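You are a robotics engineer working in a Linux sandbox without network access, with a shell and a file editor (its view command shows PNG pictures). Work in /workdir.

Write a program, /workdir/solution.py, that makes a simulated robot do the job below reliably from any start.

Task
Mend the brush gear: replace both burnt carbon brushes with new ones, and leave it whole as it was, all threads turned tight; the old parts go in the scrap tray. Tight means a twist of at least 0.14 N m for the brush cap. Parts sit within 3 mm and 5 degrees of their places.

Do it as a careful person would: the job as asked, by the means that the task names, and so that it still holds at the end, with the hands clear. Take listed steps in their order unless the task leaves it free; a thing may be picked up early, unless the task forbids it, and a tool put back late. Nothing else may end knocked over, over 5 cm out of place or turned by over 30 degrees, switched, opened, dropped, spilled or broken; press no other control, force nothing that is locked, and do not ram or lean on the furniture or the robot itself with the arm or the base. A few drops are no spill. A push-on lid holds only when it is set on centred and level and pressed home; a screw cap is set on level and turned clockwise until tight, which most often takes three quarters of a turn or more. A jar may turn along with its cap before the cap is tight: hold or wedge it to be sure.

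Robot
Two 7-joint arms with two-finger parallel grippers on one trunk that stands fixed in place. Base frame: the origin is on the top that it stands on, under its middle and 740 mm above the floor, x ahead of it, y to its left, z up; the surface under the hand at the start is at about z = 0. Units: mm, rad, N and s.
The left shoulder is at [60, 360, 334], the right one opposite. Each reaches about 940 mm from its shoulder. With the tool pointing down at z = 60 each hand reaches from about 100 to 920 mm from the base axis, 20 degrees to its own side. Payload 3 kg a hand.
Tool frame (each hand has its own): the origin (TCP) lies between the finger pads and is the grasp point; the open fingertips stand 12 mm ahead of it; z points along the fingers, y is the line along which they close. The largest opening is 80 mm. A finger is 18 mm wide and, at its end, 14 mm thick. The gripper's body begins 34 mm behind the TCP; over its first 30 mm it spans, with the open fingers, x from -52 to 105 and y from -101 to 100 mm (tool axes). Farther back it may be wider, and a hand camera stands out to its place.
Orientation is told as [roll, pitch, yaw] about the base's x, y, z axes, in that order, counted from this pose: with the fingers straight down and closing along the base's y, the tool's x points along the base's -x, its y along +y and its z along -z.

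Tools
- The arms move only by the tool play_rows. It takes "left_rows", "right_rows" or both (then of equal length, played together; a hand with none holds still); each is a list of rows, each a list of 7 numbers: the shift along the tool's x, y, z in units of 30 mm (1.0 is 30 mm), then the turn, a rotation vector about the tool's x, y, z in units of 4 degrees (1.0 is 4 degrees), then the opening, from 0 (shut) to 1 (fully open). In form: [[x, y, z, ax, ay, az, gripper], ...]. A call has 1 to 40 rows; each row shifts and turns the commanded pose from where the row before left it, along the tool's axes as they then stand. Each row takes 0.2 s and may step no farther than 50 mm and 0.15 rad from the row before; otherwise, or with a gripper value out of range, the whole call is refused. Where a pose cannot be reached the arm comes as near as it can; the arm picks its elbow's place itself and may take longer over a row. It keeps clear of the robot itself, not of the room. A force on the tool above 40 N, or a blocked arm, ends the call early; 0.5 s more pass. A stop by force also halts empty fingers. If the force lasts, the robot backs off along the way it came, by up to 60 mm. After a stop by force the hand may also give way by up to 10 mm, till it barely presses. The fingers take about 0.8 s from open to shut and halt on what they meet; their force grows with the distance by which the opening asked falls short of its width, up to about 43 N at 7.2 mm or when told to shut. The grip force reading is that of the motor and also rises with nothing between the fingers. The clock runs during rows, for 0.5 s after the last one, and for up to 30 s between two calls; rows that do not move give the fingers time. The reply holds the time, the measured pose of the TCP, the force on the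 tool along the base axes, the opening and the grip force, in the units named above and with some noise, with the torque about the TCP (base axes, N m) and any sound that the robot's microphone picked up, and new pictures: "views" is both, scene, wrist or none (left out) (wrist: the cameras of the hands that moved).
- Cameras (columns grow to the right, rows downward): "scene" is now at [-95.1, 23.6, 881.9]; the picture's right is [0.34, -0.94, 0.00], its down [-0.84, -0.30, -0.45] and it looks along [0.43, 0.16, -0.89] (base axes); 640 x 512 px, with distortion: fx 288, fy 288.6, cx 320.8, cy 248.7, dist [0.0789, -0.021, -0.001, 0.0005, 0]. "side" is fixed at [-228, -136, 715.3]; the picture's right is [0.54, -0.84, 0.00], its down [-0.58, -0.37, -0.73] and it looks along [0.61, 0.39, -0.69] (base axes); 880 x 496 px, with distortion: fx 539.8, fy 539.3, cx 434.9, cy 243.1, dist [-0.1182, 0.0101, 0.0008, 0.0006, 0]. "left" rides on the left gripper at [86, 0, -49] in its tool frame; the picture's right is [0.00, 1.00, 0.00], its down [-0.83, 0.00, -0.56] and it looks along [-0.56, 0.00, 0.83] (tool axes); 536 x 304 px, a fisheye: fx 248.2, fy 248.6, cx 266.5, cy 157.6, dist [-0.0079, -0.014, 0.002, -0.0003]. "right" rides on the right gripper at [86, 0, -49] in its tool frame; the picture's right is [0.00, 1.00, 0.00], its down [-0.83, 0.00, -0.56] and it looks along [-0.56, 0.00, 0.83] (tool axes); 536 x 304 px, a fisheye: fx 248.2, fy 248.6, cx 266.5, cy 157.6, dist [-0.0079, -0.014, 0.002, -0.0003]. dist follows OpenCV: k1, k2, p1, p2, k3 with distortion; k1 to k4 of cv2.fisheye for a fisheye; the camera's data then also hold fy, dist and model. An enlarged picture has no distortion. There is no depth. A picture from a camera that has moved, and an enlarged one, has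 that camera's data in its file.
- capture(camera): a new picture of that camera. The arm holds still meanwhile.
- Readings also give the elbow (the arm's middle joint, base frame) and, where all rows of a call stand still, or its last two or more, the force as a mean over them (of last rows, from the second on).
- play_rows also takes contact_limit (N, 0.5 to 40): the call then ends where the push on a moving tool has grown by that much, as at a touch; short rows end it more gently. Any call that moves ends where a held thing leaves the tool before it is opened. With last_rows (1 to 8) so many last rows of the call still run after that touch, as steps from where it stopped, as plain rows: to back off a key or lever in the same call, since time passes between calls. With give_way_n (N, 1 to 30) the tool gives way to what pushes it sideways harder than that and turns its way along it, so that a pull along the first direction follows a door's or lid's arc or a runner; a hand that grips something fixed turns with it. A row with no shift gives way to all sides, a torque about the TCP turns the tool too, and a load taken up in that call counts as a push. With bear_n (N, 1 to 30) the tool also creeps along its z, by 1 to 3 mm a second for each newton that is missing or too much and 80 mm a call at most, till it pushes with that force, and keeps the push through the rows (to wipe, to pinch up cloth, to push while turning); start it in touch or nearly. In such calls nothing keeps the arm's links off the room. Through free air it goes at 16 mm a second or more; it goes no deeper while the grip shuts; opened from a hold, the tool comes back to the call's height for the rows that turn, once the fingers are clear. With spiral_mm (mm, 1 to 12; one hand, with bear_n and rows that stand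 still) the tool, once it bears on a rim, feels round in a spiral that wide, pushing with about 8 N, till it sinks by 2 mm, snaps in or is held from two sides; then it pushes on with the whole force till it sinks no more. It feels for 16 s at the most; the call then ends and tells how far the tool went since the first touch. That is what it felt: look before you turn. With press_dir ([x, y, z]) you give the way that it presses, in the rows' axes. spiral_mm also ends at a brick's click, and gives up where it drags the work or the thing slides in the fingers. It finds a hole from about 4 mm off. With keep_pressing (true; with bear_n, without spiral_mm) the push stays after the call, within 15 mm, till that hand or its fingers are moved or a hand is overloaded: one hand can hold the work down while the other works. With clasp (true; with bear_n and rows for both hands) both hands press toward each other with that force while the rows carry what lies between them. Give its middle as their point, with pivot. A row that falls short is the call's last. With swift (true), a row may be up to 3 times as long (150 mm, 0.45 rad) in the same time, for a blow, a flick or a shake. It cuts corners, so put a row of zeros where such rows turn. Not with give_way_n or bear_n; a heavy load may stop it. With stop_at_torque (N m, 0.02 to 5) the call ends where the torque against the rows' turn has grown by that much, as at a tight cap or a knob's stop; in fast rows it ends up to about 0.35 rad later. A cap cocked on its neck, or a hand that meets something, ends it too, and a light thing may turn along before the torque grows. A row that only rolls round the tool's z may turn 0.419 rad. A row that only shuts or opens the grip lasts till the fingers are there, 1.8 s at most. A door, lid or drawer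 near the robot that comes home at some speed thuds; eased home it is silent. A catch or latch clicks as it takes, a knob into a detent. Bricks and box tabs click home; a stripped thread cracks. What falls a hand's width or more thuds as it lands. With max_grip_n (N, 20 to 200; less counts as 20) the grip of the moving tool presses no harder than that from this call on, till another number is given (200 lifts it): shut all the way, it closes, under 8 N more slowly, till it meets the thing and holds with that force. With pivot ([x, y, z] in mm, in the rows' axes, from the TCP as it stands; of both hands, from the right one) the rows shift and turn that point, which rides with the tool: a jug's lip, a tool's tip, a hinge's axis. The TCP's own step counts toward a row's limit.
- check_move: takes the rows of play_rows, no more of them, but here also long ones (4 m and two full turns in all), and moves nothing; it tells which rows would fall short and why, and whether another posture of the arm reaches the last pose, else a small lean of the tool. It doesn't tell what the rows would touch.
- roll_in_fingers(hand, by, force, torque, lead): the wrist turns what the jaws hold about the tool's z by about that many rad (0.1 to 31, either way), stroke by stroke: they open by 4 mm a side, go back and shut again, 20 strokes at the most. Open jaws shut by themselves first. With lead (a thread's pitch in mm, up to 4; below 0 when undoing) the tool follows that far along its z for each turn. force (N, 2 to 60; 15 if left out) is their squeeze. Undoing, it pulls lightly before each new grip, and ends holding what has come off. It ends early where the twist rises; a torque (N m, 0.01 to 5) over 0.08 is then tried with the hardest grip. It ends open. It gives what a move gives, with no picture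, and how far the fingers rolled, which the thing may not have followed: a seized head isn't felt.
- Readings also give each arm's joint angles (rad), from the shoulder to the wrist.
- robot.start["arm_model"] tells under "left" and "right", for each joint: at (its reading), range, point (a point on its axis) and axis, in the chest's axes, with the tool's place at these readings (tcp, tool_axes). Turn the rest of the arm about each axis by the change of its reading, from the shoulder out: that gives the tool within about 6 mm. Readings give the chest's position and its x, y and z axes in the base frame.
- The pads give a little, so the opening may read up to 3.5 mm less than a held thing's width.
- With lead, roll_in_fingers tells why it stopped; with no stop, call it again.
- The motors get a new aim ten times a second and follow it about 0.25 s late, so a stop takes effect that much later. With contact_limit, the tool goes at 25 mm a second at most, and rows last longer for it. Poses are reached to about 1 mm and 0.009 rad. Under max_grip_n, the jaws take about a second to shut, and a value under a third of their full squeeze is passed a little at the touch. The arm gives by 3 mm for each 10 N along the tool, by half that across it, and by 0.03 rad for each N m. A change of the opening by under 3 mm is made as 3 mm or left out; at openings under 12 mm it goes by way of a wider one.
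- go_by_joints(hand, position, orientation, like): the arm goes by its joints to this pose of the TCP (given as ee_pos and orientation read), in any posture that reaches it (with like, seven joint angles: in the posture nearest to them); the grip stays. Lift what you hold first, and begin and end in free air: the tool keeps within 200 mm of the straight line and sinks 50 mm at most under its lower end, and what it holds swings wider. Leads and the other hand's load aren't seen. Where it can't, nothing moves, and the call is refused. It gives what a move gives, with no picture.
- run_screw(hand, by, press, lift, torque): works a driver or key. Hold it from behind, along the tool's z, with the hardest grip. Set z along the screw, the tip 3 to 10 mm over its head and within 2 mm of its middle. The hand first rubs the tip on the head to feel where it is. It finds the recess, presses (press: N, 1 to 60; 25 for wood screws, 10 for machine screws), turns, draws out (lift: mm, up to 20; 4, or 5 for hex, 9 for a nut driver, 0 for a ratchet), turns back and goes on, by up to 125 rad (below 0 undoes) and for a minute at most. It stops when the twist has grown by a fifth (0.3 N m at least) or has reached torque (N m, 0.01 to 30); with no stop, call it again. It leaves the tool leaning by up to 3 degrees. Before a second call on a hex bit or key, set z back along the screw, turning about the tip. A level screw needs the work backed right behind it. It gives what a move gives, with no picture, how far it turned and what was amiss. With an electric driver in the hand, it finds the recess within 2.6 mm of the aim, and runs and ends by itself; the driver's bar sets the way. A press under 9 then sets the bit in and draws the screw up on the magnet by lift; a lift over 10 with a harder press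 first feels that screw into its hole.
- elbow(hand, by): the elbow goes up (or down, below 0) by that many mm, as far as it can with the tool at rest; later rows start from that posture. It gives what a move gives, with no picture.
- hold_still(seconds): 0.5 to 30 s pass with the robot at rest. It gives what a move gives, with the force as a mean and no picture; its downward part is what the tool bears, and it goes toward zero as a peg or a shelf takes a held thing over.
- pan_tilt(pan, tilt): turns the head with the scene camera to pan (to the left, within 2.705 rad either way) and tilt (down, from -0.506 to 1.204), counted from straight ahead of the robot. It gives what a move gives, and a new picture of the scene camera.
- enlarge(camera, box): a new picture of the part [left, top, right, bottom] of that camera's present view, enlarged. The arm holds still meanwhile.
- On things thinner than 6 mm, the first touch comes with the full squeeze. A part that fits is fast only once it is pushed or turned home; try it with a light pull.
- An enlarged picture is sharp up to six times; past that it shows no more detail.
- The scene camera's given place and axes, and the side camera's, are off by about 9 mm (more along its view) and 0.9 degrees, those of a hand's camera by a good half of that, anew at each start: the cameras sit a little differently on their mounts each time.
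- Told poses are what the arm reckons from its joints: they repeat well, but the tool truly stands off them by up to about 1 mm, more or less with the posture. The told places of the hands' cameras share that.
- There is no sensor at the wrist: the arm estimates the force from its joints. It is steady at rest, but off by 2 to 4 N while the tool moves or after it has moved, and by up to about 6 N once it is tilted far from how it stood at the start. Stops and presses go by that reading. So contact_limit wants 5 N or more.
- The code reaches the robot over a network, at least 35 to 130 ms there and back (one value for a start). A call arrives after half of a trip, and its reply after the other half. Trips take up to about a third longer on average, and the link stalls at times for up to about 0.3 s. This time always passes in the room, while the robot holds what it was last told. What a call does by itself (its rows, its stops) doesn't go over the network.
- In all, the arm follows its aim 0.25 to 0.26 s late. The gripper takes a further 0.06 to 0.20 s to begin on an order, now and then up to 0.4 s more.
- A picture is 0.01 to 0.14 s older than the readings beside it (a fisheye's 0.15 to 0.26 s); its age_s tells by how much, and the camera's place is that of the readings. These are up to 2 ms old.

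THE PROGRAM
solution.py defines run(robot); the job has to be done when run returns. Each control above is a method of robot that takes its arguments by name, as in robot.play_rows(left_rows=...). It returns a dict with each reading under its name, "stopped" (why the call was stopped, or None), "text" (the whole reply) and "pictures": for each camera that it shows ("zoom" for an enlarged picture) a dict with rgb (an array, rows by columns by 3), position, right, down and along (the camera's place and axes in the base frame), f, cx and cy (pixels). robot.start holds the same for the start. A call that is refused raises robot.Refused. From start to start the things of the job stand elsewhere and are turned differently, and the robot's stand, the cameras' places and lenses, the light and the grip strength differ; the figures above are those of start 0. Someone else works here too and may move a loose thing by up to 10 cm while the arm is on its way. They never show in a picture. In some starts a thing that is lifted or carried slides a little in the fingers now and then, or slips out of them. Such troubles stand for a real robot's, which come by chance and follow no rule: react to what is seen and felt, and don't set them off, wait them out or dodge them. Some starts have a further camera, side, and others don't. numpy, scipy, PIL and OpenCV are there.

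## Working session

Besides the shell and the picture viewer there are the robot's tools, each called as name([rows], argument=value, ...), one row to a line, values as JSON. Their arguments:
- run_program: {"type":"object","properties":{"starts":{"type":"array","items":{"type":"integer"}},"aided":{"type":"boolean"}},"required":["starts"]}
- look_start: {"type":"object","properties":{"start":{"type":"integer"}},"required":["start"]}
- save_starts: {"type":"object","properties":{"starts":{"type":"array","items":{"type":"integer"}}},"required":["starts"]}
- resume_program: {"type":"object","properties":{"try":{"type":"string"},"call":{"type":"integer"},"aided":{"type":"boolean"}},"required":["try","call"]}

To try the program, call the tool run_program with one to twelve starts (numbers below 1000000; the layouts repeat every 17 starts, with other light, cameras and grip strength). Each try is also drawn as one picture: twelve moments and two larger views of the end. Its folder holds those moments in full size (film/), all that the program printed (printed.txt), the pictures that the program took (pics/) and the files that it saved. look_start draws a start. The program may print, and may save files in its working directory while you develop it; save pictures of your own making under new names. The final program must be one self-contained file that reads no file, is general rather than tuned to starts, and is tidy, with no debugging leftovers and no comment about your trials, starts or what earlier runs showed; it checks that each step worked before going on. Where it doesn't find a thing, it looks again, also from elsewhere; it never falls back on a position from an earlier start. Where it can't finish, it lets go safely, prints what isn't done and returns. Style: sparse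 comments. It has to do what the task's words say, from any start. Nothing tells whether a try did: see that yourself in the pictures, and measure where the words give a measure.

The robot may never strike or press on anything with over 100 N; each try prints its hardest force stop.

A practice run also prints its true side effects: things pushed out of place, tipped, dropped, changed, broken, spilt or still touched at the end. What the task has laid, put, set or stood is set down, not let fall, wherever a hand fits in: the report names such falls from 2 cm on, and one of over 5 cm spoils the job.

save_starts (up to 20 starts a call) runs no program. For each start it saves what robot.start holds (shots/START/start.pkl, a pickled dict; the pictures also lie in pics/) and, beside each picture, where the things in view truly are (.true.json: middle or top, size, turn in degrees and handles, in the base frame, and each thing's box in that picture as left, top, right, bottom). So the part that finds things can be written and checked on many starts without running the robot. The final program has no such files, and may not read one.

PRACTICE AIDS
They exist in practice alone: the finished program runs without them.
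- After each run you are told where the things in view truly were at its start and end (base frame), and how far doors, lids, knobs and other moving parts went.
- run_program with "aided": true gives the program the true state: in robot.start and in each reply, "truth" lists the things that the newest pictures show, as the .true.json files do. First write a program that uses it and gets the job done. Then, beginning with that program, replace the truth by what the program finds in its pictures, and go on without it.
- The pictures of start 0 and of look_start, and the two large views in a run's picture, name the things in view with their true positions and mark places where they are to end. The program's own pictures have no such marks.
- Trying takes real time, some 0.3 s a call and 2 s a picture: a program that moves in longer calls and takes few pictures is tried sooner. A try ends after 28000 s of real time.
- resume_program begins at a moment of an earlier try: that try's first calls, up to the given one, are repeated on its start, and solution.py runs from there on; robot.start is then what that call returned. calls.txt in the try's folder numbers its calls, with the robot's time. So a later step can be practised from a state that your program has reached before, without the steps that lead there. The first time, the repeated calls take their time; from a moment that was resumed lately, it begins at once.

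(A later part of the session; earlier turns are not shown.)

```bash
cd /workdir; cat dev/sight.py dev/shapes.py dev/dbg.py dev/dbg_end.py dev/sim.py dev/t31.py
```

```text
LIKELY, SURE = 0.22, 0.5


def hues(rgb, tint):
    """Brightness, redness and yellowness as against the table top."""
    c = rgb / tint.astype(np.float32)
    return c.mean(-1), np.log(c[..., 0] / c[..., 1]), np.log(c[..., 1] / c[..., 2])


def paint(view, tint):
    light, red, yellow = hues(view.soft, tint)
    view.colour = {
        "dark": ramp(light, 0.8, 0.62) * ramp(abs(red), 0.2, 0.12) * ramp(yellow, 0.15, 0.03),
        "brass": np.maximum(ramp(yellow, 0.1, 0.3), ramp(view.soft[..., 0], 235, 250)),
        "red": ramp(red, 0.18, 0.3) * ramp(yellow, 0.1, 0.0),
        "rust": ramp(light, 0.68, 0.54) * ramp(red, 0.03, 0.09) * ramp(red, 0.33, 0.26) * ramp(yellow, 0.1, 0.03),
        "soot": ramp(light, 0.85, 0.7) * ramp(abs(red - 0.03), 0.12, 0.08) * ramp(abs(yellow), 0.16, 0.1),
    }


def bare_table(view, tint):
    light, red, yellow = hues(cv2.GaussianBlur(view.soft, (0, 0), 1.5), tint)
    slope = np.linalg.norm(view.slope, axis=-1)
    even = (slope < max(0.035, 4.5 * view.grain)) & (light > 0.45) & (abs(red) < 0.1) & (abs(yellow - 0.03) < 0.15)
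    even = cv2.morphologyEx((even * view.clear).astype(np.uint8), cv2.MORPH_OPEN, np.ones((3, 3)))
    _, label = cv2.connectedComponents(even, connectivity=4)
    area = np.bincount(label.ravel())
    keep = (area > 400) & (np.bincount(label.ravel(), yellow.ravel()) > -0.085 * area)
    keep[0] = False
    return cv2.morphologyEx(keep[label].astype(np.uint8), cv2.MORPH_CLOSE, np.ones((3, 3))) > 0


def depth_of(view, solids, grow=0.0):
    """For each pixel, the depth of the nearest of some (shape, pose) pairs."""
    depth = np.full((view.h, view.w), 1e4, np.float32)
    for shape, pose in solids:
        eye = pose.inv() * view.pose
        for part in shape:
            px = view.project(pose(part.corners))
            (x0, y0), (x1, y1) = np.clip([px.min(0) - 30, px.max(0) + 30], 0, [view.w, view.h]).astype(int)
            rays = np.dstack([(grid(x0, x1, y0, y1, 1, 0)[..., :2] - view.c) / view.f, np.ones((x1 - x0, y1 - y0))])
            keep = slice(None) if len(part.normals) < 12 else np.r_[:len(part.normals) - 2:4, -2, -1]
            rate = (rays @ (part.normals[keep] @ eye.R).T).astype(np.float32)
            t = (part.offsets + grow - part.normals @ eye.p)[keep].astype(np.float32) / np.where(rate == 0, 1e-9, rate)
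            enter, leave = np.where(rate < 0, t, 0).max(-1), np.where(rate >= 0, t, 1e4).min(-1)
            depth[y0:y1, x0:x1] = np.minimum(depth[y0:y1, x0:x1], np.where(enter < leave, enter, 1e4).T)
    return depth


def likeness(view, kind, pose, shifts):
    """How well a view shows a thing at each shift of its pose, and how much of it would be in sight."""
    pts, _, normal, _ = outline(view, kind.shape, pose)
    if len(pts) < 8:
        return np.zeros(len(shifts)), np.zeros(len(shifts))
    px, seen = view.shows(pose(pts) + shifts[:, None])
    edges = (ramp(edge_strength(view, px, normal), view.grain, view.grain + 0.1) * seen).sum(1) / (seen.sum(1) + 4)
    score = edges
    for part in kind.shape:
        skin = faces(view, kind.shape, part, pose) if part.colour else ()
        if len(skin):
            px, part_seen = view.shows(pose(skin) + shifts[:, None])
            share = ((sample(view.colour[part.colour], px) * part_seen).sum(1) + 0.5) / (part_seen.sum(1) + 1)
            mere_stripe = part is not kind.shape[0] and pose.R[2, 2] < 0.5
            score = score * (0.5 + 0.5 * share if mere_stripe else share)
    return score, seen.mean(1) * min(1.0, len(pts) / len(kind.shape[0].marks) * 3)


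def rate(views, kind, pose, shifts=np.zeros((1, 3))):
    score, weight = np.array([likeness(view, kind, pose, shifts) for view in views]).transpose(1, 0, 2)
    return (score * weight ** 2).sum(0) / ((weight ** 2).sum(0) + 0.1)


def seeds(views, kind, rest, pts, off_plate):
    """For each cell of a grid, how much the views agree that a thing rests there."""
    def votes(colour, heights):
        total, count = 0, 0.3 * len(heights)
        for z in heights:
            for view in views:
                px, seen = view.shows(pts + z * UP)
                total, count = total + sample(view.colour[colour], px) * seen, count + seen
        return total / count

    pose = kind.resting(0, 0, 0, 0, kind.rests[rest])
    score, half, colours = 1.0, np.zeros(2), set()
    for part in kind.shape:
        box = pose(part.corners)
        if part.colour and np.hypot(*box.mean(0)[:2]) < 5:
            low, high = box[:, 2].min(), box[:, 2].max()
            score = score * votes(part.colour, [high] if high - low < 5 else low + (high - low) * vec(0.3, 0.8))
            half, colours = np.maximum(half, np.ptp(box, axis=0)[:2] / 2), colours | {part.colour}
    if colours == {"dark"}:
        score = score * off_plate
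    return stamp(score, 2 * kind.step, half, np.arange(0, math.pi, rad(15)))[0]


def match(views, kind, at, floor, span, rests=None):
    """The best resting pose of a thing within `span` of a place, and its score."""
    def sharpness(view):
        _, seen = view.shows(at + np.outer([floor + 10, floor + 45], UP))
        return seen.any() * view.f / np.linalg.norm(view.pose.p - at)

    views = sorted((view for view in views if sharpness(view) > 0), key=sharpness, reverse=True)[:4]
    if not views:
        return None, 0.0
    coarse = [view.coarser(1.6 / kind.step / sharpness(view)) for view in views[:3]]
    shifts = grid(-span, span + 0.1, -span, span + 0.1, kind.step, 0).reshape(-1, 3)
    tries = []
    for rest in range(len(kind.rests)) if rests is None else rests:
        reach = np.linalg.norm((kind.corners @ kind.rests[rest].T)[:, :2], axis=1).max()
        options = []
        for yaw in np.arange(0, max(kind.period[rest], 0.01), min(rad(15), 3.5 * kind.step / reach)):
            pose = kind.resting(at[0], at[1], floor, yaw, kind.rests[rest])
            score = rate(coarse, kind, pose, shifts)
            options.append((score.max(), pose.moved(shifts[score.argmax()])))
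        tries += sorted(options, key=lambda o: -o[0])[:2]
    top = max(score for score, _ in tries)
    poses = [fit(views, kind.shape, pose, span=2 * kind.step)[0] for score, pose in tries if score >= 0.7 * top]
    return max(((pose, rate(views, kind, pose)[0]) for pose in poses), key=lambda found: found[1])


def search(views, kind, room, middle, radius, count):
    """Where the views may show `count` things of a kind: poses with their scores, the likeliest first."""
    pts = grid(-radius, radius, -radius, radius, 2 * kind.step, 0) + vec(middle[0], middle[1], 0)
    pts[..., 2] = room.floor(pts)
    off_plate = ~room.on_plate(pts, 12) | (pts[..., 2] > PLATE_TOP)
    possible = room.bound[tuple(np.moveaxis(room.index(pts), -1, 0))] < 120
    for other in room.things:
        if other.kind is kind and other.pose is not None:
            possible &= np.linalg.norm((pts - other.pose.p)[..., :2], axis=-1) > kind.size
    found = []
    for rest in range(len(kind.rests)):
        if sum(score > SURE for _, score in found) >= count:
            break
        hint = seeds(views, kind, rest, pts, off_plate) * possible
        for _ in range(3 + 2 * count):
            for pose, score in found:
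                hint[np.linalg.norm((pts - pose.p)[..., :2], axis=-1) < kind.size * (score > SURE)] = 0
            cell = np.unravel_index(hint.argmax(), hint.shape)
            if hint[cell] < 0.15 or sum(score > SURE for _, score in found) >= count:
                break
            at = pts[cell]
            pose, score = match(views, kind, at * [1, 1, 0], at[2], 0.45 * kind.size, [rest])
            trace_seed(kind, rest, at, hint[cell], pose, score)
            hint[np.linalg.norm(pts - at, axis=-1) < 0.7 * kind.size] = 0
            if score > LIKELY:
                found.append((pose, score))
    best = []
    for pose, score in sorted(found, key=lambda f: -f[1]):
        if all(np.linalg.norm((pose.p - other.p)[:2]) > 0.8 * kind.size for other, _ in best):
            best.append((pose, score))
    return best[:count + 2]


def in_hand(view, kind, grip):
    """A held thing's pose in a view given in the tool's frame; None if it has slid from `grip`."""
    coarse = [view.coarser(130 / view.f)]
    shifts = grid(-12, 13, -12, 13, 1, 0)[..., [0, 2, 1]].reshape(-1, 3)
    stayed = rate(coarse, kind, grip, shifts[np.linalg.norm(shifts, axis=1) < 1.5]).max()
    best = max(rate(coarse, kind, Pose((0, 0, 0), rotvec([0, rad(a), 0])) * grip, shifts).max() for a in range(-24, 25, 3))
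    trace_hand(stayed, best)
    return fit([view], kind.shape, grip, SNUG, 2)[0] if best < 1.3 * stayed + 0.03 else None


class Kind:
    """A sort of loose thing: its parts, how it can rest, and across which widths and where along its z it is held."""

    def __init__(self, name, shape, rests, period, step, widths=(), holds=(0,)):
        self.name, self.shape, self.rests, self.period, self.step = name, shape, rests, period, step
        self.widths, self.holds, self.hold = widths, holds, holds[0]
        self.corners = np.vstack([part.corners for part in shape])
        self.skin = np.vstack([self.corners] + [part.skin[:, 0] for part in shape])
        self.size = np.linalg.norm(np.ptp(self.corners, axis=0)) / 2

    def resting(self, x, y, floor, yaw, rest=np.eye(3)):
        R = rot_z(yaw) @ rest
        return Pose((x, y, floor - (self.corners @ R[2]).min()), R)


ALL, HALF, FULL = "top side foot crease", math.pi, 2 * math.pi
ON_END, ON_FACE, ON_EDGE, ON_HEAD = np.eye(3), rotvec([0, HALF / 2, 0]), rotvec([HALF / 2, 0, 0]), rotvec([HALF, 0, 0])

# The gear's frame lies on the table under the middle of the guard; x points away from the rotor.
PLATE = (-213.6, 115.3, -59.2, 55.3)
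PLATE_TOP, DECK_TOP, NECK_TOP, TRAY_FLOOR = 8.0, 74.0, 88.0, 4.0
HOLDERS, BRUSH_SEAT, CAP_SEAT, GUARD_SEAT, CAP_LEAD = (35.0, -35.0), 81.0, 94.0, 93.4, 2.0
FRAME = [block(*PLATE, 0, PLATE_TOP), block(-63.5, 63.5, -54.6, 27.8, 65, DECK_TOP),
         block(-210, -63, -28, 28, 8, 70, ""), block(63, 99, -20, 20, 8, 64, ""), block(-56, 56, -50, 20, 8, 65, "")]
HOLDER = [drum(0, 18.5, DECK_TOP, 80, "top crease"), drum(0, 14.5, 80, NECK_TOP, "top"),
          block(-6.5, 6.5, -10.5, 10.5, NECK_TOP - 1, NECK_TOP, "top crease", None, 1.0)]


def guard_at(z):
    return [block(-58.5, 58.5, -23.5, 23.5, z - 19.4, z + 19.4, ALL, "brass"), block(-20, 20, -7, 7, z + 18.6, z + 40.6, "", "brass")]


def brush_of(body, head):
    return [block(-6, 6, -10, 10, -23, 20.6, "top side foot", body), block(-6, 6, -10, 10, 20.6, 23, ALL, head, 2)]


GUARD = Kind("guard", guard_at(0), [ON_END, ON_EDGE], (HALF, FULL), 3, (40, 13.4), [36.6])
CAP = Kind("brush cap", [drum(0, 18.8, -14, 11.5, "top side foot", "dark"), drum(0, 17, 11.5, 14, "top crease"),
                         drum(0, 15, -14, -13, "foot crease")], [ON_END, ON_FACE, ON_HEAD], (0, FULL, 0), 2, (37, 37), [6, 0, -6])
NEW, BURNT = (Kind(name, brush_of(*colours), [ON_END, ON_FACE, ON_EDGE], (HALF, FULL, FULL), 1.5, (11.8, 19.8), [21, *range(-16, 17, 4)])
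              for name, *colours in (("new brush", "dark", "brass"), ("burnt brush", "rust", "soot")))
WALLS = [(-64, 64, 47, 49), (-64, 64, -49, -47), (67, 69, -44, 44), (-69, -67, -44, 44)]
TRAY = Kind("scrap tray", [block(-66, 66, -46, 46, 0, TRAY_FLOOR, "foot", "red", 6)]
            + [block(*wall, TRAY_FLOOR, 30, "top", None, 6) for wall in WALLS], [ON_END], (HALF,), 4)
GEAR = FRAME + guard_at(GUARD_SEAT)


np.set_printoptions(suppress=True, precision=1, linewidth=200)
VERBOSE = True
LOGF = open('log.txt', 'w')
TRUTH = []


def log(*a):
    print(*a, file=LOGF, flush=True)


def extra(rep):
    t = rep['text'].split('\n')
    return [l for l in t if not l.startswith(('left_', 'right_', 'chest', 'head', 'time', 'stops so far', 'right joints', 'left joints'))]


def trace(arm, rows, options):
    h = arm.here
    log(f"  t{arm.reply['time']:.1f} n{len(rows)} p{arm.at.p} y{math.degrees(h[3]):.1f} p{math.degrees(h[4]):.1f} w{arm.width} f{arm.force} tz{arm.torque[2]} e{arm.elbow.round()}", options or '', *[e.replace('; the commanded pose is now the measured one', '').split('; the commanded pose now')[0] for e in extra(arm.reply)])


def pstr(pose):
    return f"{pose.p} yaw{math.degrees(pose.yaw):.1f} z{(pose.R[:, 2] * 100).round()}"


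NAMES = {'guard': 'brush guard', 'new brush': 'new carbon brush', 'burnt brush': 'burnt carbon brush'}


def tstr(job, kind, p):
    ts = [t for t in job.arm.truth if t['name'] == NAMES.get(kind.name, kind.name) and 'centre' in t]
    if not ts: return ''
    t = min(ts, key=lambda t: np.linalg.norm(vec(*t['centre'])[:2] - p[:2]))
    return f"TRUE {t['centre']} yaw{t['yaw']} tilt{t['tilt']}"


def trace_seed(kind, rest, at, m, pose, score):
    log(f'    seed {kind.name} {rest}@{at[0]:.0f},{at[1]:.0f}:{m:.2f}>{score:.2f}')


def trace_glance(job, kind, pose, found, score):
    log('GLANCE', job.arm.pic_no, kind.name, pstr(pose), '->', found and pstr(found), f'{score:.2f}', tstr(job, kind, pose.p))
    keep('glance', job, kind=kind.name, pose=(pose.p, pose.R))


def trace_pose(what, job, kind, pose):
    log(what.upper(), kind.name, pstr(pose), tstr(job, kind, pose.p), job.arm.mount * [1, 1, 1, 1e3, 1e3, 1e3] if what == 'gear' else '')
    if what in ('lost', 'found'): print(what, kind.name, pstr(pose), job.arm.reply['time']); keep(what, job, kind=kind.name)


HAND = [0, 0]


def trace_hand(a, b):
    HAND[:] = a, b


def trace_note(*a):
    log('NOTE', *a)
    if a[0] in ('LOST', 'MISS', 'CLINGS'): print(*a)


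def trace_short(goals, short):
    if short: log('    short', [(g[:3].round().tolist(), round(math.degrees(g[3])), round(math.degrees(g[4]))) for g in goals[-1:]], short[:130])


def trace_error():
    import traceback
    log(traceback.format_exc())


def trace_grip(job, grip, slid):
    d = Rotation.from_matrix(grip.R @ job.grip.R.T).as_rotvec(degrees=True)[1]
    log('GRIP', job.arm.pic_no, job.held.kind.name, job.grip.p, '->', grip.p - job.grip.p, f'{d:.1f} {HAND[0]:.2f} {HAND[1]:.2f}', 'SLID' * slid, pstr(job.arm.at * grip), tstr(job, job.held.kind, job.arm.at.p))
    if slid: print('slid', job.held.kind.name, job.arm.reply['time'])
    keep('grip', job, kind=job.held.kind.name)


def trace_sits(job, thing, pose, share, score):
    log('SITS', job.arm.pic_no, thing.kind.name, pose.p - thing.pose.p, f'{share:.2f} {score:.2f}', pose.p, tstr(job, thing.kind, pose.p))
    keep('sits', job, kind=thing.kind.name)


def keep(what, job, **more):
    import pickle
    P = lambda p: None if p is None else (p.p, p.R)
    r = job.room
    d = dict(what=what, call=CALLS[0], at=P(job.arm.at), width=job.arm.width, mount=job.arm.mount, grip=P(job.grip), truth=job.arm.truth, **more)
    if r is not None:
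        d.update(gear=P(r.gear), tint=r.tint, things=[(t.kind.name, P(t.pose)) for t in r.things])
        if what == 'step' and 'guard' in more['name']: d['bound'] = r.bound.astype(np.int16)
    with open('keep.pkl', 'ab') as f: pickle.dump(d, f)


def trace_holder(job, k, holder, share):
    log('HOLDER', k, (holder.p - job.room.holders[k].p) @ job.arm.axes, f'{share:.2f}')


def trace_step(job, name):
    log('STEP', name, job.arm.reply['time'], 'call', CALLS[0])
    keep('step', job, name=name)
    STRESS.update(job=job, step=name)
    if name == 'end': print('end', job.arm.reply['time'])


CALLS = [0]


class Counting:
    def __init__(self, robot):
        self._r = robot

    def __getattr__(self, name):
        f = getattr(self._r, name)
        if name in ('start', 'Refused'): return f
        def call(**k):
            CALLS[0] += 1
            r = f(**k)
            if name == 'enlarge':
                Arm.truth = r.get('truth', []); Arm.pic_no = CALLS[0]
            return r
        return call


Arm.truth = []
STRESS = {}
_play = Arm.play
_rng = np.random.default_rng()


def _stress(self, rows, **options):
    job = STRESS.get('job')
    if job and self.holding and job.held and not options and len(rows) > 4 and abs(self.here[4]) < 0.1 and abs(rows[0][5]) < 3:
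        key = (STRESS['step'], job.held.kind.name)
        if key not in STRESS and _rng.random() < STRESS['p'].get(key[1], 0):
            STRESS[key] = 1
            k = _rng.integers(1, len(rows))
            _play(self, rows[:k])
            log('NOTE TEST DROP', key, self.at.p); print('test drop', key[0], self.at.p.round())
            self.read(self.robot.play_rows(right_rows=[[0] * 6 + [(self.width + 10) / 80]] * 2))
            return _play(self, self.still(2))
    return _play(self, rows, **options)


Arm.play = _stress
STRESS['p'] = {'brush cap': 0.7, 'guard': 0.5}


_run = run


def run(robot):
    try:
        _run(Counting(robot))
    except Exception:
        import traceback
        log(traceback.format_exc()); print(traceback.format_exc().strip().split('\n')[-1])
# offline Handler with a fake arm
import os,sys; sys.path.insert(0,'/workdir/dev')
os.environ['PARTS']='geo fit shapes coarse calib sight room arm hand'
from t20 import *
import off
def trace_note(*a): print('NOTE',*a)
off.trace_note=trace_note
START=pickle.load(open(glob.glob('/workdir/shots/*/start.pkl')[0],'rb'))
class FakeRobot:
    start=START
    class Refused(Exception): pass
def handler(run,step):
    h=Handler(FakeRobot()); h.room=room_of(run,step); h.arm.shortfalls=lambda *g:[False]
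    d=[d for d in loadk(run) if d['what']=='step' and d['name']==step][0]
    h.arm.at=Pose(*d['at']); h.arm.axes=h.arm.at.R
    return h
from sim import *
for s in (12,14,31):
    r=f'/workdir/runs/036_start{s}'
    h=handler(r,'standing the new brushes up'); arm=h.arm
    b=[t for t in h.room.things if t.kind is NEW and not upright(t.pose)][0]
    t0=time.time()
    print(s,h.plan_grip(b,h.slanted_grips) is not None)
    path,goal,op=h.plan_grip(b,h.level_grips); print(goal[:3],np.degrees(goal[3:]),op)
    arm.at=tool(goal); arm.axes=arm.at.R; arm.width=19.2
    h.held,h.grip,b.pose=b,arm.at.inv()*b.pose,None
    n=0
    for pose,g in h.spots(h.table_places(),h.as_held(),h.slanted_grips):
        gr=h.slanted_grips(Thing(NEW,pose))[0][1]
        print('  lay',pose.p,'yaw',round(math.degrees(g[3])),'next',round(math.degrees(gr[3])),round(arm.strain(gr)),round(time.time()-t0,1)); n+=1
        if n==1: first=pose
        if n>3: break
    b.pose,h.held=first,None
    path,goal,op=h.plan_grip(b,h.slanted_grips); print(goal[:3],np.degrees(goal[3:]),op)
    arm.at=tool(goal); arm.axes=arm.at.R
    h.held,h.grip,b.pose=b,arm.at.inv()*b.pose,None
    n=0
    for pose,g in h.spots(h.table_places(),ON_END,h.square_grips):
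        print('  stand',pose.p,g[2],np.degrees(g[3:]),round(arm.strain(g)),round(time.time()-t0,1)); n+=1
        if n>3: break
```

```bash
cd /workdir; cat dev/t20.py dev/v4.py dev/v1.py ev.sh mv.sh; for s in 4 10 11; do echo == $s; grep -n -E "FOUND|LOST|NOTE|Trouble" runs/037_start$s/log.txt | tail -12; done
```

```text
import sys; sys.path.insert(0,'/workdir/dev')
from v4 import *
def room_at(d):
    room=Room(Pose(*d['gear']),d['tint'],vec(60,-360))
    for n,p in d['things']: room.add(KINDS[n],p and Pose(*p))
    return room
def glances(runs,name,what='glance'):
    for r in runs:
        for d in loadk(r):
            if d['what']==what and d['kind']==name:
                v=load(pic(r,d['call']),d['mount']); at=Pose(*d['at'])
                for side in (-1,1): v.cover(at((FINGER+[0,d['width']/2,0])*[1,side,1]))
                yield r,d,v
R18=sorted(glob.glob('/workdir/runs/018_*'))
if __name__=='__main__':
  P=lambda x:np.percentile(x,[5,50,95]).round(2)
  for r,d,v in glances(R18,'burnt brush'):
    pose=Pose(*d['pose'])
    tr=[t for t in d['truth'] if t['name']=='burnt carbon brush' and 'centre' in t and np.linalg.norm(pose.p-t['centre'])<4]
    if not tr: continue
    H=np.dstack(hues(v.soft,d['tint']))
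    s=r[-7:]
    for part in BURNT.shape:
        pts=faces(v,BURNT.shape,part,pose); pts=pts[(abs(pts[:,0])<4)]
        px,ok=v.shows(pose(pts)); h=sample(H,px[ok]); s+=f' | {P(h[:,0])[1]} r{P(h[:,1])} y{P(h[:,2])}'
    pts=pose(grid(-30,31,-25,26,3,-23).reshape(-1,3)); pts=pts[abs(pose.local(pts)[:,0])>10]
    px,ok=v.shows(pts); h=sample(H,px[ok]); s+=f' | tray r{P(h[:,1])} y{P(h[:,2])}'
    print(s)
import sys; sys.path.insert(0,'/workdir/dev')
from off import *
from k1 import loadk
KINDS={k.name:k for k in (GUARD,CAP,NEW,BURNT,TRAY)}
def room_of(run, step):
    K=loadk(run); b=[d for d in K if 'bound' in d][0]; d=[d for d in K if d['what']=='step' and d['name']==step][0]
    room=Room(Pose(*d['gear']),d['tint'],vec(60,-360)); room.bound=b['bound'].astype(np.float32)
    for n,p in d['things']: room.add(KINDS[n],p and Pose(*p))
    return room
def gmap(room,k=1.0):
    h=room.heights(); pts=room.gear(grid(-300,400,-330,330,1.5/k,0)); i=room.index(pts); h=h[i[...,0],i[...,1]].T[::-1]
    img=cv2.applyColorMap((np.sqrt(np.clip(h/300,0,1))*255).astype(np.uint8),cv2.COLORMAP_TURBO); img[h==0]=255
    return img
if __name__=='__main__':
    tile([gmap(room_of(f'/workdir/runs/016_start{s}','fitting new brush 2')) for s in (12,14,15,16)],4)
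import sys; sys.path.insert(0,'/workdir/dev')
from off import *
out=[]
for a in sys.argv[1:]:
    r,c=a.split(':'); im=cv2.imread(pic('/workdir/runs/'+r,int(c))); im=cv2.resize(im,(420,420)); cv2.putText(im,a,(5,15),0,0.5,(0,255,255)); out.append(im)
tile(out,min(4,len(out)))
# ev.sh run from-pattern [n] : events
grep -v '^ ' runs/$1/log.txt | sed -n "/$2/,\$p" | sed 's/z\[ *-\?0\. *-\?0\. *100\.\]//g; s/  */ /g; s/\.0\b//g' | cut -c1-190 | head -${3:-30}
# mv.sh run t0 t1 : all lines between two times
awk -v a=$2 -v b=$3 '/^  t/{t=substr($1,2)+0} t>=a&&t<=b' runs/$1/log.txt | grep -v '^    seed\|^  File\|^    [a-rt-z~^]' | sed 's/z\[ *-\?0\. *-\?0\. *100\.\]//g; s/  */ /g; s/\.0\b//g; s/(right hand)//; s/(the readings are from after the stop)//; s/hardest press.*: /HP /; s/tz[-0-9.]* //; s/contact_limit/cl/' | cut -c1-${4:-200}
== 4
172:NOTE grips 93
190:NOTE grips 85
208:NOTE grips 23
216:NOTE TEST DROP ('screwing on cap 1', 'brush cap') [315.1 185.6 142.2]
218:NOTE LOST a part has slipped from the fingers
220:LOST brush cap [314.7 185.8 136.1] yaw72.0 z[ -0.  -0. 100.] TRUE [285.0, 246.0, 14.0] yaw167.0 tilt0 
224:NOTE on seat 0.036238968725786115 6
231:FOUND brush cap [157.6 235.8  18.8] yaw-8.5 z[-58. -82.   0.] TRUE [160.0, 236.0, 19.0] yaw-35.0 tilt90 
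232:NOTE grips 0
233:NOTE grips 28
306:    raise Trouble(f"the hand cannot get at a {thing.kind.name}")
307:<run_path>.Trouble: the hand cannot get at a brush cap
== 10
130:NOTE grips 127
148:NOTE grips 154
165:NOTE grips 51
173:NOTE TEST DROP ('screwing on cap 1', 'brush cap') [304.3 282.8 141.7]
175:NOTE LOST a part has slipped from the fingers
177:LOST brush cap [304.9 282.6 135.9] yaw49.1 z[ -0.   0. 100.] TRUE [267.0, 273.0, 14.0] yaw133.0 tilt0 
181:NOTE on seat 0.06054342568784076 6
188:FOUND brush cap [356.  193.5  18.8] yaw-86.3 z[-92.  39.   0.] TRUE [357.0, 193.0, 19.0] yaw-113.0 tilt90 
189:NOTE grips 0
190:NOTE grips 0
207:    raise Trouble(f"the hand cannot get at a {thing.kind.name}")
208:<run_path>.Trouble: the hand cannot get at a brush cap
== 11
292:NOTE grips 22
295:NOTE grips 34
303:NOTE TEST DROP ('screwing on cap 2', 'brush cap') [283.7 160.5 234.5]
305:NOTE LOST a part has slipped from the fingers
307:LOST brush cap [284.1 160.7 234.5] yaw17.8 z[-64. -21.  74.] TRUE [309.0, 295.0, 19.0] yaw-123.0 tilt90 
311:NOTE on seat 0.17813397755213922 3
333:NOTE on seat 0.16459472040389322 2
344:FOUND brush cap [-73.8 -19.1  18.8] yaw14.4 z[-21. -98.   0.] TRUE [315.0, 88.0, 94.0] yaw59.0 tilt0 
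345:NOTE grips 0
346:NOTE grips 0
363:    raise Trouble(f"the hand cannot get at a {thing.kind.name}")
364:<run_path>.Trouble: the hand cannot get at a brush cap
```

```bash
cd /workdir; cat dev/geo.py dev/fit.py
```

```text
import contextlib
import copy
import functools
import math
import re

import cv2
import numpy as np
from scipy.optimize import least_squares
from scipy.spatial.transform import Rotation

UP = np.array([0.0, 0.0, 1.0])
DOWN0 = np.diag([-1.0, 1.0, -1.0])
rad = math.radians


def rotvec(v):
    return cv2.Rodrigues(np.asarray(v, float))[0]


def rot_z(a):
    return rotvec([0, 0, a])


def vec(*xyz):
    return np.array(xyz, float)


def wrap(a, period=2 * math.pi):
    return (a + period / 2) % period - period / 2


def ramp(x, zero, one):
    return np.clip((x - zero) / (one - zero), 0, 1)


class Pose:
    def __init__(self, p, R):
        self.p, self.R = np.array(p, float), np.array(R, float)

    def __call__(self, pts):
        return np.asarray(pts, float) @ self.R.T + self.p

    def __mul__(self, other):
        return Pose(self(other.p), self.R @ other.R)

    def local(self, pts):
        return (np.asarray(pts, float) - self.p) @ self.R

    def inv(self):
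        return Pose(-self.R.T @ self.p, self.R.T)

    def moved(self, shift):
        return Pose(self.p + shift, self.R)

    @property
    def yaw(self):
        return math.atan2(self.R[1, 0], self.R[0, 0])


def flat(x, y, z, yaw):
    return Pose((x, y, z), rot_z(yaw))


def camera_pose(pic):
    axes = np.column_stack([pic["right"], pic["down"], pic["along"]])
    return Pose(pic["position"], Rotation.from_matrix(axes).as_matrix())


class View:
    """An enlarged picture with its camera; `mount` is how the camera sits off its told place."""

    def __init__(self, pic, mount=None):
        self.pic = pic
        self.told, self.f, self.c = camera_pose(pic), pic["f"], vec(pic["cx"], pic["cy"])
        self.mount = np.zeros(6) if mount is None else mount
        self.soft = cv2.GaussianBlur(np.asarray(pic["rgb"], np.float32), (0, 0), 0.9) + 2
        self.h, self.w = self.soft.shape[:2]
        self.clear = np.pad(np.ones((self.h - 4, self.w - 4), np.float32), 2)
        level = cv2.GaussianBlur(self.soft.mean(-1), (0, 0), 3)[..., None] + 0.2 * np.median(self.soft)
        self.slope = np.dstack([np.gradient(self.soft, axis=1), np.gradient(self.soft, axis=0)]) / level
        self.depth, self.colour, self.levels = np.full((self.h, self.w), 1e4, np.float32), {}, {1: self}
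        self.grain = max(0.006, np.percentile(np.linalg.norm(self.slope[..., :3], axis=-1), 45))

    def coarser(self, scale):
        """The same view with about `scale` times as many pixels a side."""
        k = 2 ** -round(-math.log2(min(scale, 1)))
        if k not in self.levels:
            def shrink(img, how=cv2.INTER_AREA):
                return cv2.resize(img, None, fx=k, fy=k, interpolation=how)

            cx, cy = (self.c + 0.5) * k - 0.5
            small = View({**self.pic, "rgb": shrink(self.pic["rgb"]), "f": self.f * k, "cx": cx, "cy": cy}, self.mount)
            small.told = self.told
            small.clear *= shrink(self.clear) > 0.99
            small.depth = shrink(self.depth, cv2.INTER_NEAREST)
            small.colour = {name: shrink(img) for name, img in self.colour.items()}
            self.levels[k] = small
        return self.levels[k]

    @property
    def pose(self):
        return self.told * Pose(self.mount[:3], rotvec(self.mount[3:]))

    def project(self, pts, pose=None):
        q = (pose or self.pose).local(pts)
        return np.clip(q[..., :2] / np.maximum(q[..., 2:], 1e-3) * self.f + self.c, -1e4, 1e4)

    def shows(self, pts):
        """Pixels of some points, and whether neither a finger nor a known thing hides them."""
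        px = self.project(pts)
        return px, (sample(self.clear, px) > 0.99) & (self.pose.local(pts)[..., 2] < sample(self.depth, px) + 4)

    def cover(self, pts):
        hull = cv2.convexHull(self.project(pts).astype(np.int32))
        cv2.fillConvexPoly(self.clear, hull, 0)
        cv2.polylines(self.clear, [hull], True, 0, 5)


def sample(img, px, how=cv2.INTER_LINEAR):
    shape = px.shape[:-1]
    m = px.reshape(-1, 2).astype(np.float32)
    pad = 1024 - len(m) % 1024
    m = np.vstack([m, np.zeros((pad, 2), np.float32)]).reshape(-1, 1024, 2)
    out = cv2.remap(img, m, None, how, borderMode=cv2.BORDER_REPLICATE)
    out = out.reshape(-1, *img.shape[2:])
    return out[:len(out) - pad].reshape(*shape, *img.shape[2:])


def grid(x0, x1, y0, y1, step, z):
    x, y = np.meshgrid(np.arange(x0, x1, step), np.arange(y0, y1, step), indexing="ij")
    return np.stack([x, y, np.full(x.shape, z)], -1).astype(float)


class Prism:
    """A convex upright solid; `edges` names those that a picture shows, `colour` how its faces look."""

    def __init__(self, corners, z0, z1, edges="top side foot", colour=None, step=3.0):
        a = np.column_stack([corners, np.zeros(len(corners))])
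        b = np.roll(a, -1, 0)
        length = np.linalg.norm(b - a, axis=1)
        along = (b - a) / length[:, None]
        out = np.cross(along, UP)
        self.normals = np.vstack([out, UP, -UP])
        self.offsets = np.r_[(out * a).sum(1), z1, -z0]
        self.corners = np.vstack([a + z0 * UP, a + z1 * UP])
        sharp = "crease" in edges
        rim, post = UP * (not sharp), UP * (not sharp or len(a) > 8)
        marks = []
        for i in range(len(a)):
            for t in spread(length[i], step):
                if "top" in edges:
                    marks.append([a[i] + t * along[i] + z1 * UP, along[i], UP, out[i], rim])
                if "foot" in edges:
                    marks.append([a[i] + t * along[i] + z0 * UP, along[i], -UP, out[i], rim])
            if "side" in edges:
                marks += [[a[i] + (z0 + t) * UP, UP, out[i - 1], out[i], post] for t in spread(z1 - z0, step)]
        self.marks = np.array(marks).reshape(-1, 5, 3)
        self.colour = colour
        middle = a.mean(0)
        skin = [(a[i] + t * along[i] + (z0 + h) * UP, out[i])
                for i in range(len(a)) for t in spread(length[i], 2 * step) for h in spread(z1 - z0, 2 * step)]
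        skin += [(middle + k * (p - middle) + z * UP, way)
                 for p in a for k in (0.3, 0.6) for z, way in ((z0, -UP), (z1, UP))]
        self.skin = np.array(skin)

    def hides(self, pts, eye):
        room = self.offsets - 0.4 - pts @ self.normals.T
        rate = (eye - pts) @ self.normals.T
        t = room / np.where(np.abs(rate) < 1e-9, 1e-9, rate)
        return np.where(rate < 0, t, 0).max(1) < np.where(rate >= 0, t, 1).min(1)


def spread(length, step):
    count = max(1, round(length / step))
    return (np.arange(count) + 0.5) * length / count


def block(x0, x1, y0, y1, z0, z1, *more):
    return Prism([(x0, y0), (x1, y0), (x1, y1), (x0, y1)], z0, z1, *more)


def drum(x, radius, z0, z1, *more):
    a = np.radians(np.arange(0, 360, 7.5))
    return Prism(np.column_stack([x + radius * np.cos(a), radius * np.sin(a)]), z0, z1, *more)


def facing(marks, eye):
    ray = eye - marks[:, 0]
    one, two = (ray * marks[:, 2]).sum(-1) > 0, (ray * marks[:, 3]).sum(-1) > 0
    return np.where(marks[:, 4, 2] > 0, one ^ two, one | two)


def outline(view, shape, pose):
    """The edge points of a shape that a view shows: points, pixels, normals and pixels per mm."""
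    eye = pose.local(view.pose.p)
    marks = np.vstack([part.marks for part in shape])
    marks = marks[facing(marks, eye)]
    for part in shape:
        marks = marks[~part.hides(marks[:, 0], eye)]
    px, ok = view.shows(pose(marks[:, 0]))
    way = view.project(pose(marks[:, 0] + 0.2 * marks[:, 1])) - px
    normal = way[:, ::-1] * [1, -1] / (np.linalg.norm(way, axis=1, keepdims=True) + 1e-9)
    scale = view.f / np.linalg.norm(marks[:, 0] - eye, axis=1)
    return marks[ok, 0], px[ok], normal[ok], scale[ok]


def faces(view, shape, part, pose):
    eye = pose.local(view.pose.p)
    pts, normal = part.skin[:, 0], part.skin[:, 1]
    pts = pts[((eye - pts) * normal).sum(1) > 0.2 * np.linalg.norm(eye - pts, axis=1)]
    for other in shape:
        pts = pts[~other.hides(pts, eye)]
    return pts


def edge_strength(view, px, normal):
    """Relative change of colour across the given normals."""
    slope = sample(view.slope, px)
    across = slope[..., :3] * normal[..., :1] + slope[..., 3:] * normal[..., 1:]
    return np.linalg.norm(across, axis=-1)


def find_edges(view, px, normal, span):
    steps = np.linspace(-1, 1, 25)
    way = normal[:, None] * (span[:, None] * steps)[..., None]
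    side = normal[:, None, ::-1] * [1, -1]
    strength = np.mean([edge_strength(view, px[:, None] + way + k * side, normal[:, None]) for k in (-1.5, 0, 1.5)], 0)
    peak = (strength[:, 1:-1] >= strength[:, :-2]) & (strength[:, 1:-1] > strength[:, 2:])
    best = (np.sqrt(strength[:, 1:-1]) * peak * np.exp(-0.7 * steps[1:-1] ** 2)).argmax(1) + 1
    a, b, c = (strength[np.arange(len(px)), best + k] for k in (-1, 0, 1))
    at = steps[best] + np.clip(0.5 * (a - c) / np.minimum(a - 2 * b + c, -1e-9), -0.5, 0.5) * (steps[1] - steps[0])
    return px + normal * (at * span)[:, None], np.clip(b / (4 * view.grain) - 0.5, 0, 1) * peak.any(1)


def nudged(pose, change):
    return Pose(pose.p + change[:3], rotvec(change[3:]) @ pose.R)


ON_TABLE = vec(30, 30, 0, 0, 0, 0.5)
SNUG = vec(1, 0.7, 1.5, 0, 0.004, 0)
SEATED = vec(0.5, 0.5, 6, 0, 0, 0)
FREE = vec(10, 10, 10, 0.15, 0.15, 0.15)


def fit(views, shape, pose, freedom=ON_TABLE, span=3.0, mount=None):
    """Moves a shape's edges onto those in the views; returns its pose and the share that matches."""
    prior = np.r_[freedom, vec(6, 6, 6, 0.012, 0.012, 0.012) * (mount is not None)]
    free = np.flatnonzero(prior)
    x = np.r_[np.zeros(6), np.zeros(6) if mount is None else mount]
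    share = 0.0
    for reach in span * vec(1, 1, 0.7, 0.5, 0.35, 0.25, 0.2):
        found = []
        for view in views:
            pts, px, normal, scale = outline(view, shape, nudged(pose, x[:6]))
            if len(pts) > 3:
                wide = np.maximum(reach * scale, 2.5)
                found.append((view, pts, normal, wide, *find_edges(view, px, normal, wide)))
        if not found:
            return pose, 0.0

        def misses(x):
            at = nudged(pose, x[:6])
            own = Pose(x[6:9], rotvec(x[9:]))
            return np.concatenate([((v.project(at(pts), None if mount is None else v.told * own) - to) * n).sum(1)
                                   for v, pts, n, _, to, _ in found])

        wide, trust = (np.concatenate([f[k] for f in found]) for k in (3, 5))
        miss = misses(x)
        slope = np.column_stack([(misses(x + 1e-3 * prior * (np.arange(12) == k)) - miss) * 1e3 for k in free])
        move = np.zeros(len(free))
        for _ in range(5):
            left = miss + slope @ move
            weight = trust / (1 + (left / (0.3 * wide)) ** 2) ** 2 / wide ** 2
            move = -np.linalg.solve(slope.T @ (slope * weight[:, None]) + np.eye(len(free)),
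                                    slope.T @ (weight * miss) + x[free] / prior[free])
        x[free] += move * prior[free]
        if mount is not None:
            mount[:] = x[6:]
        share = np.mean(trust * (np.abs(left) < 0.5 * wide))
    return nudged(pose, x[:6]), share
```

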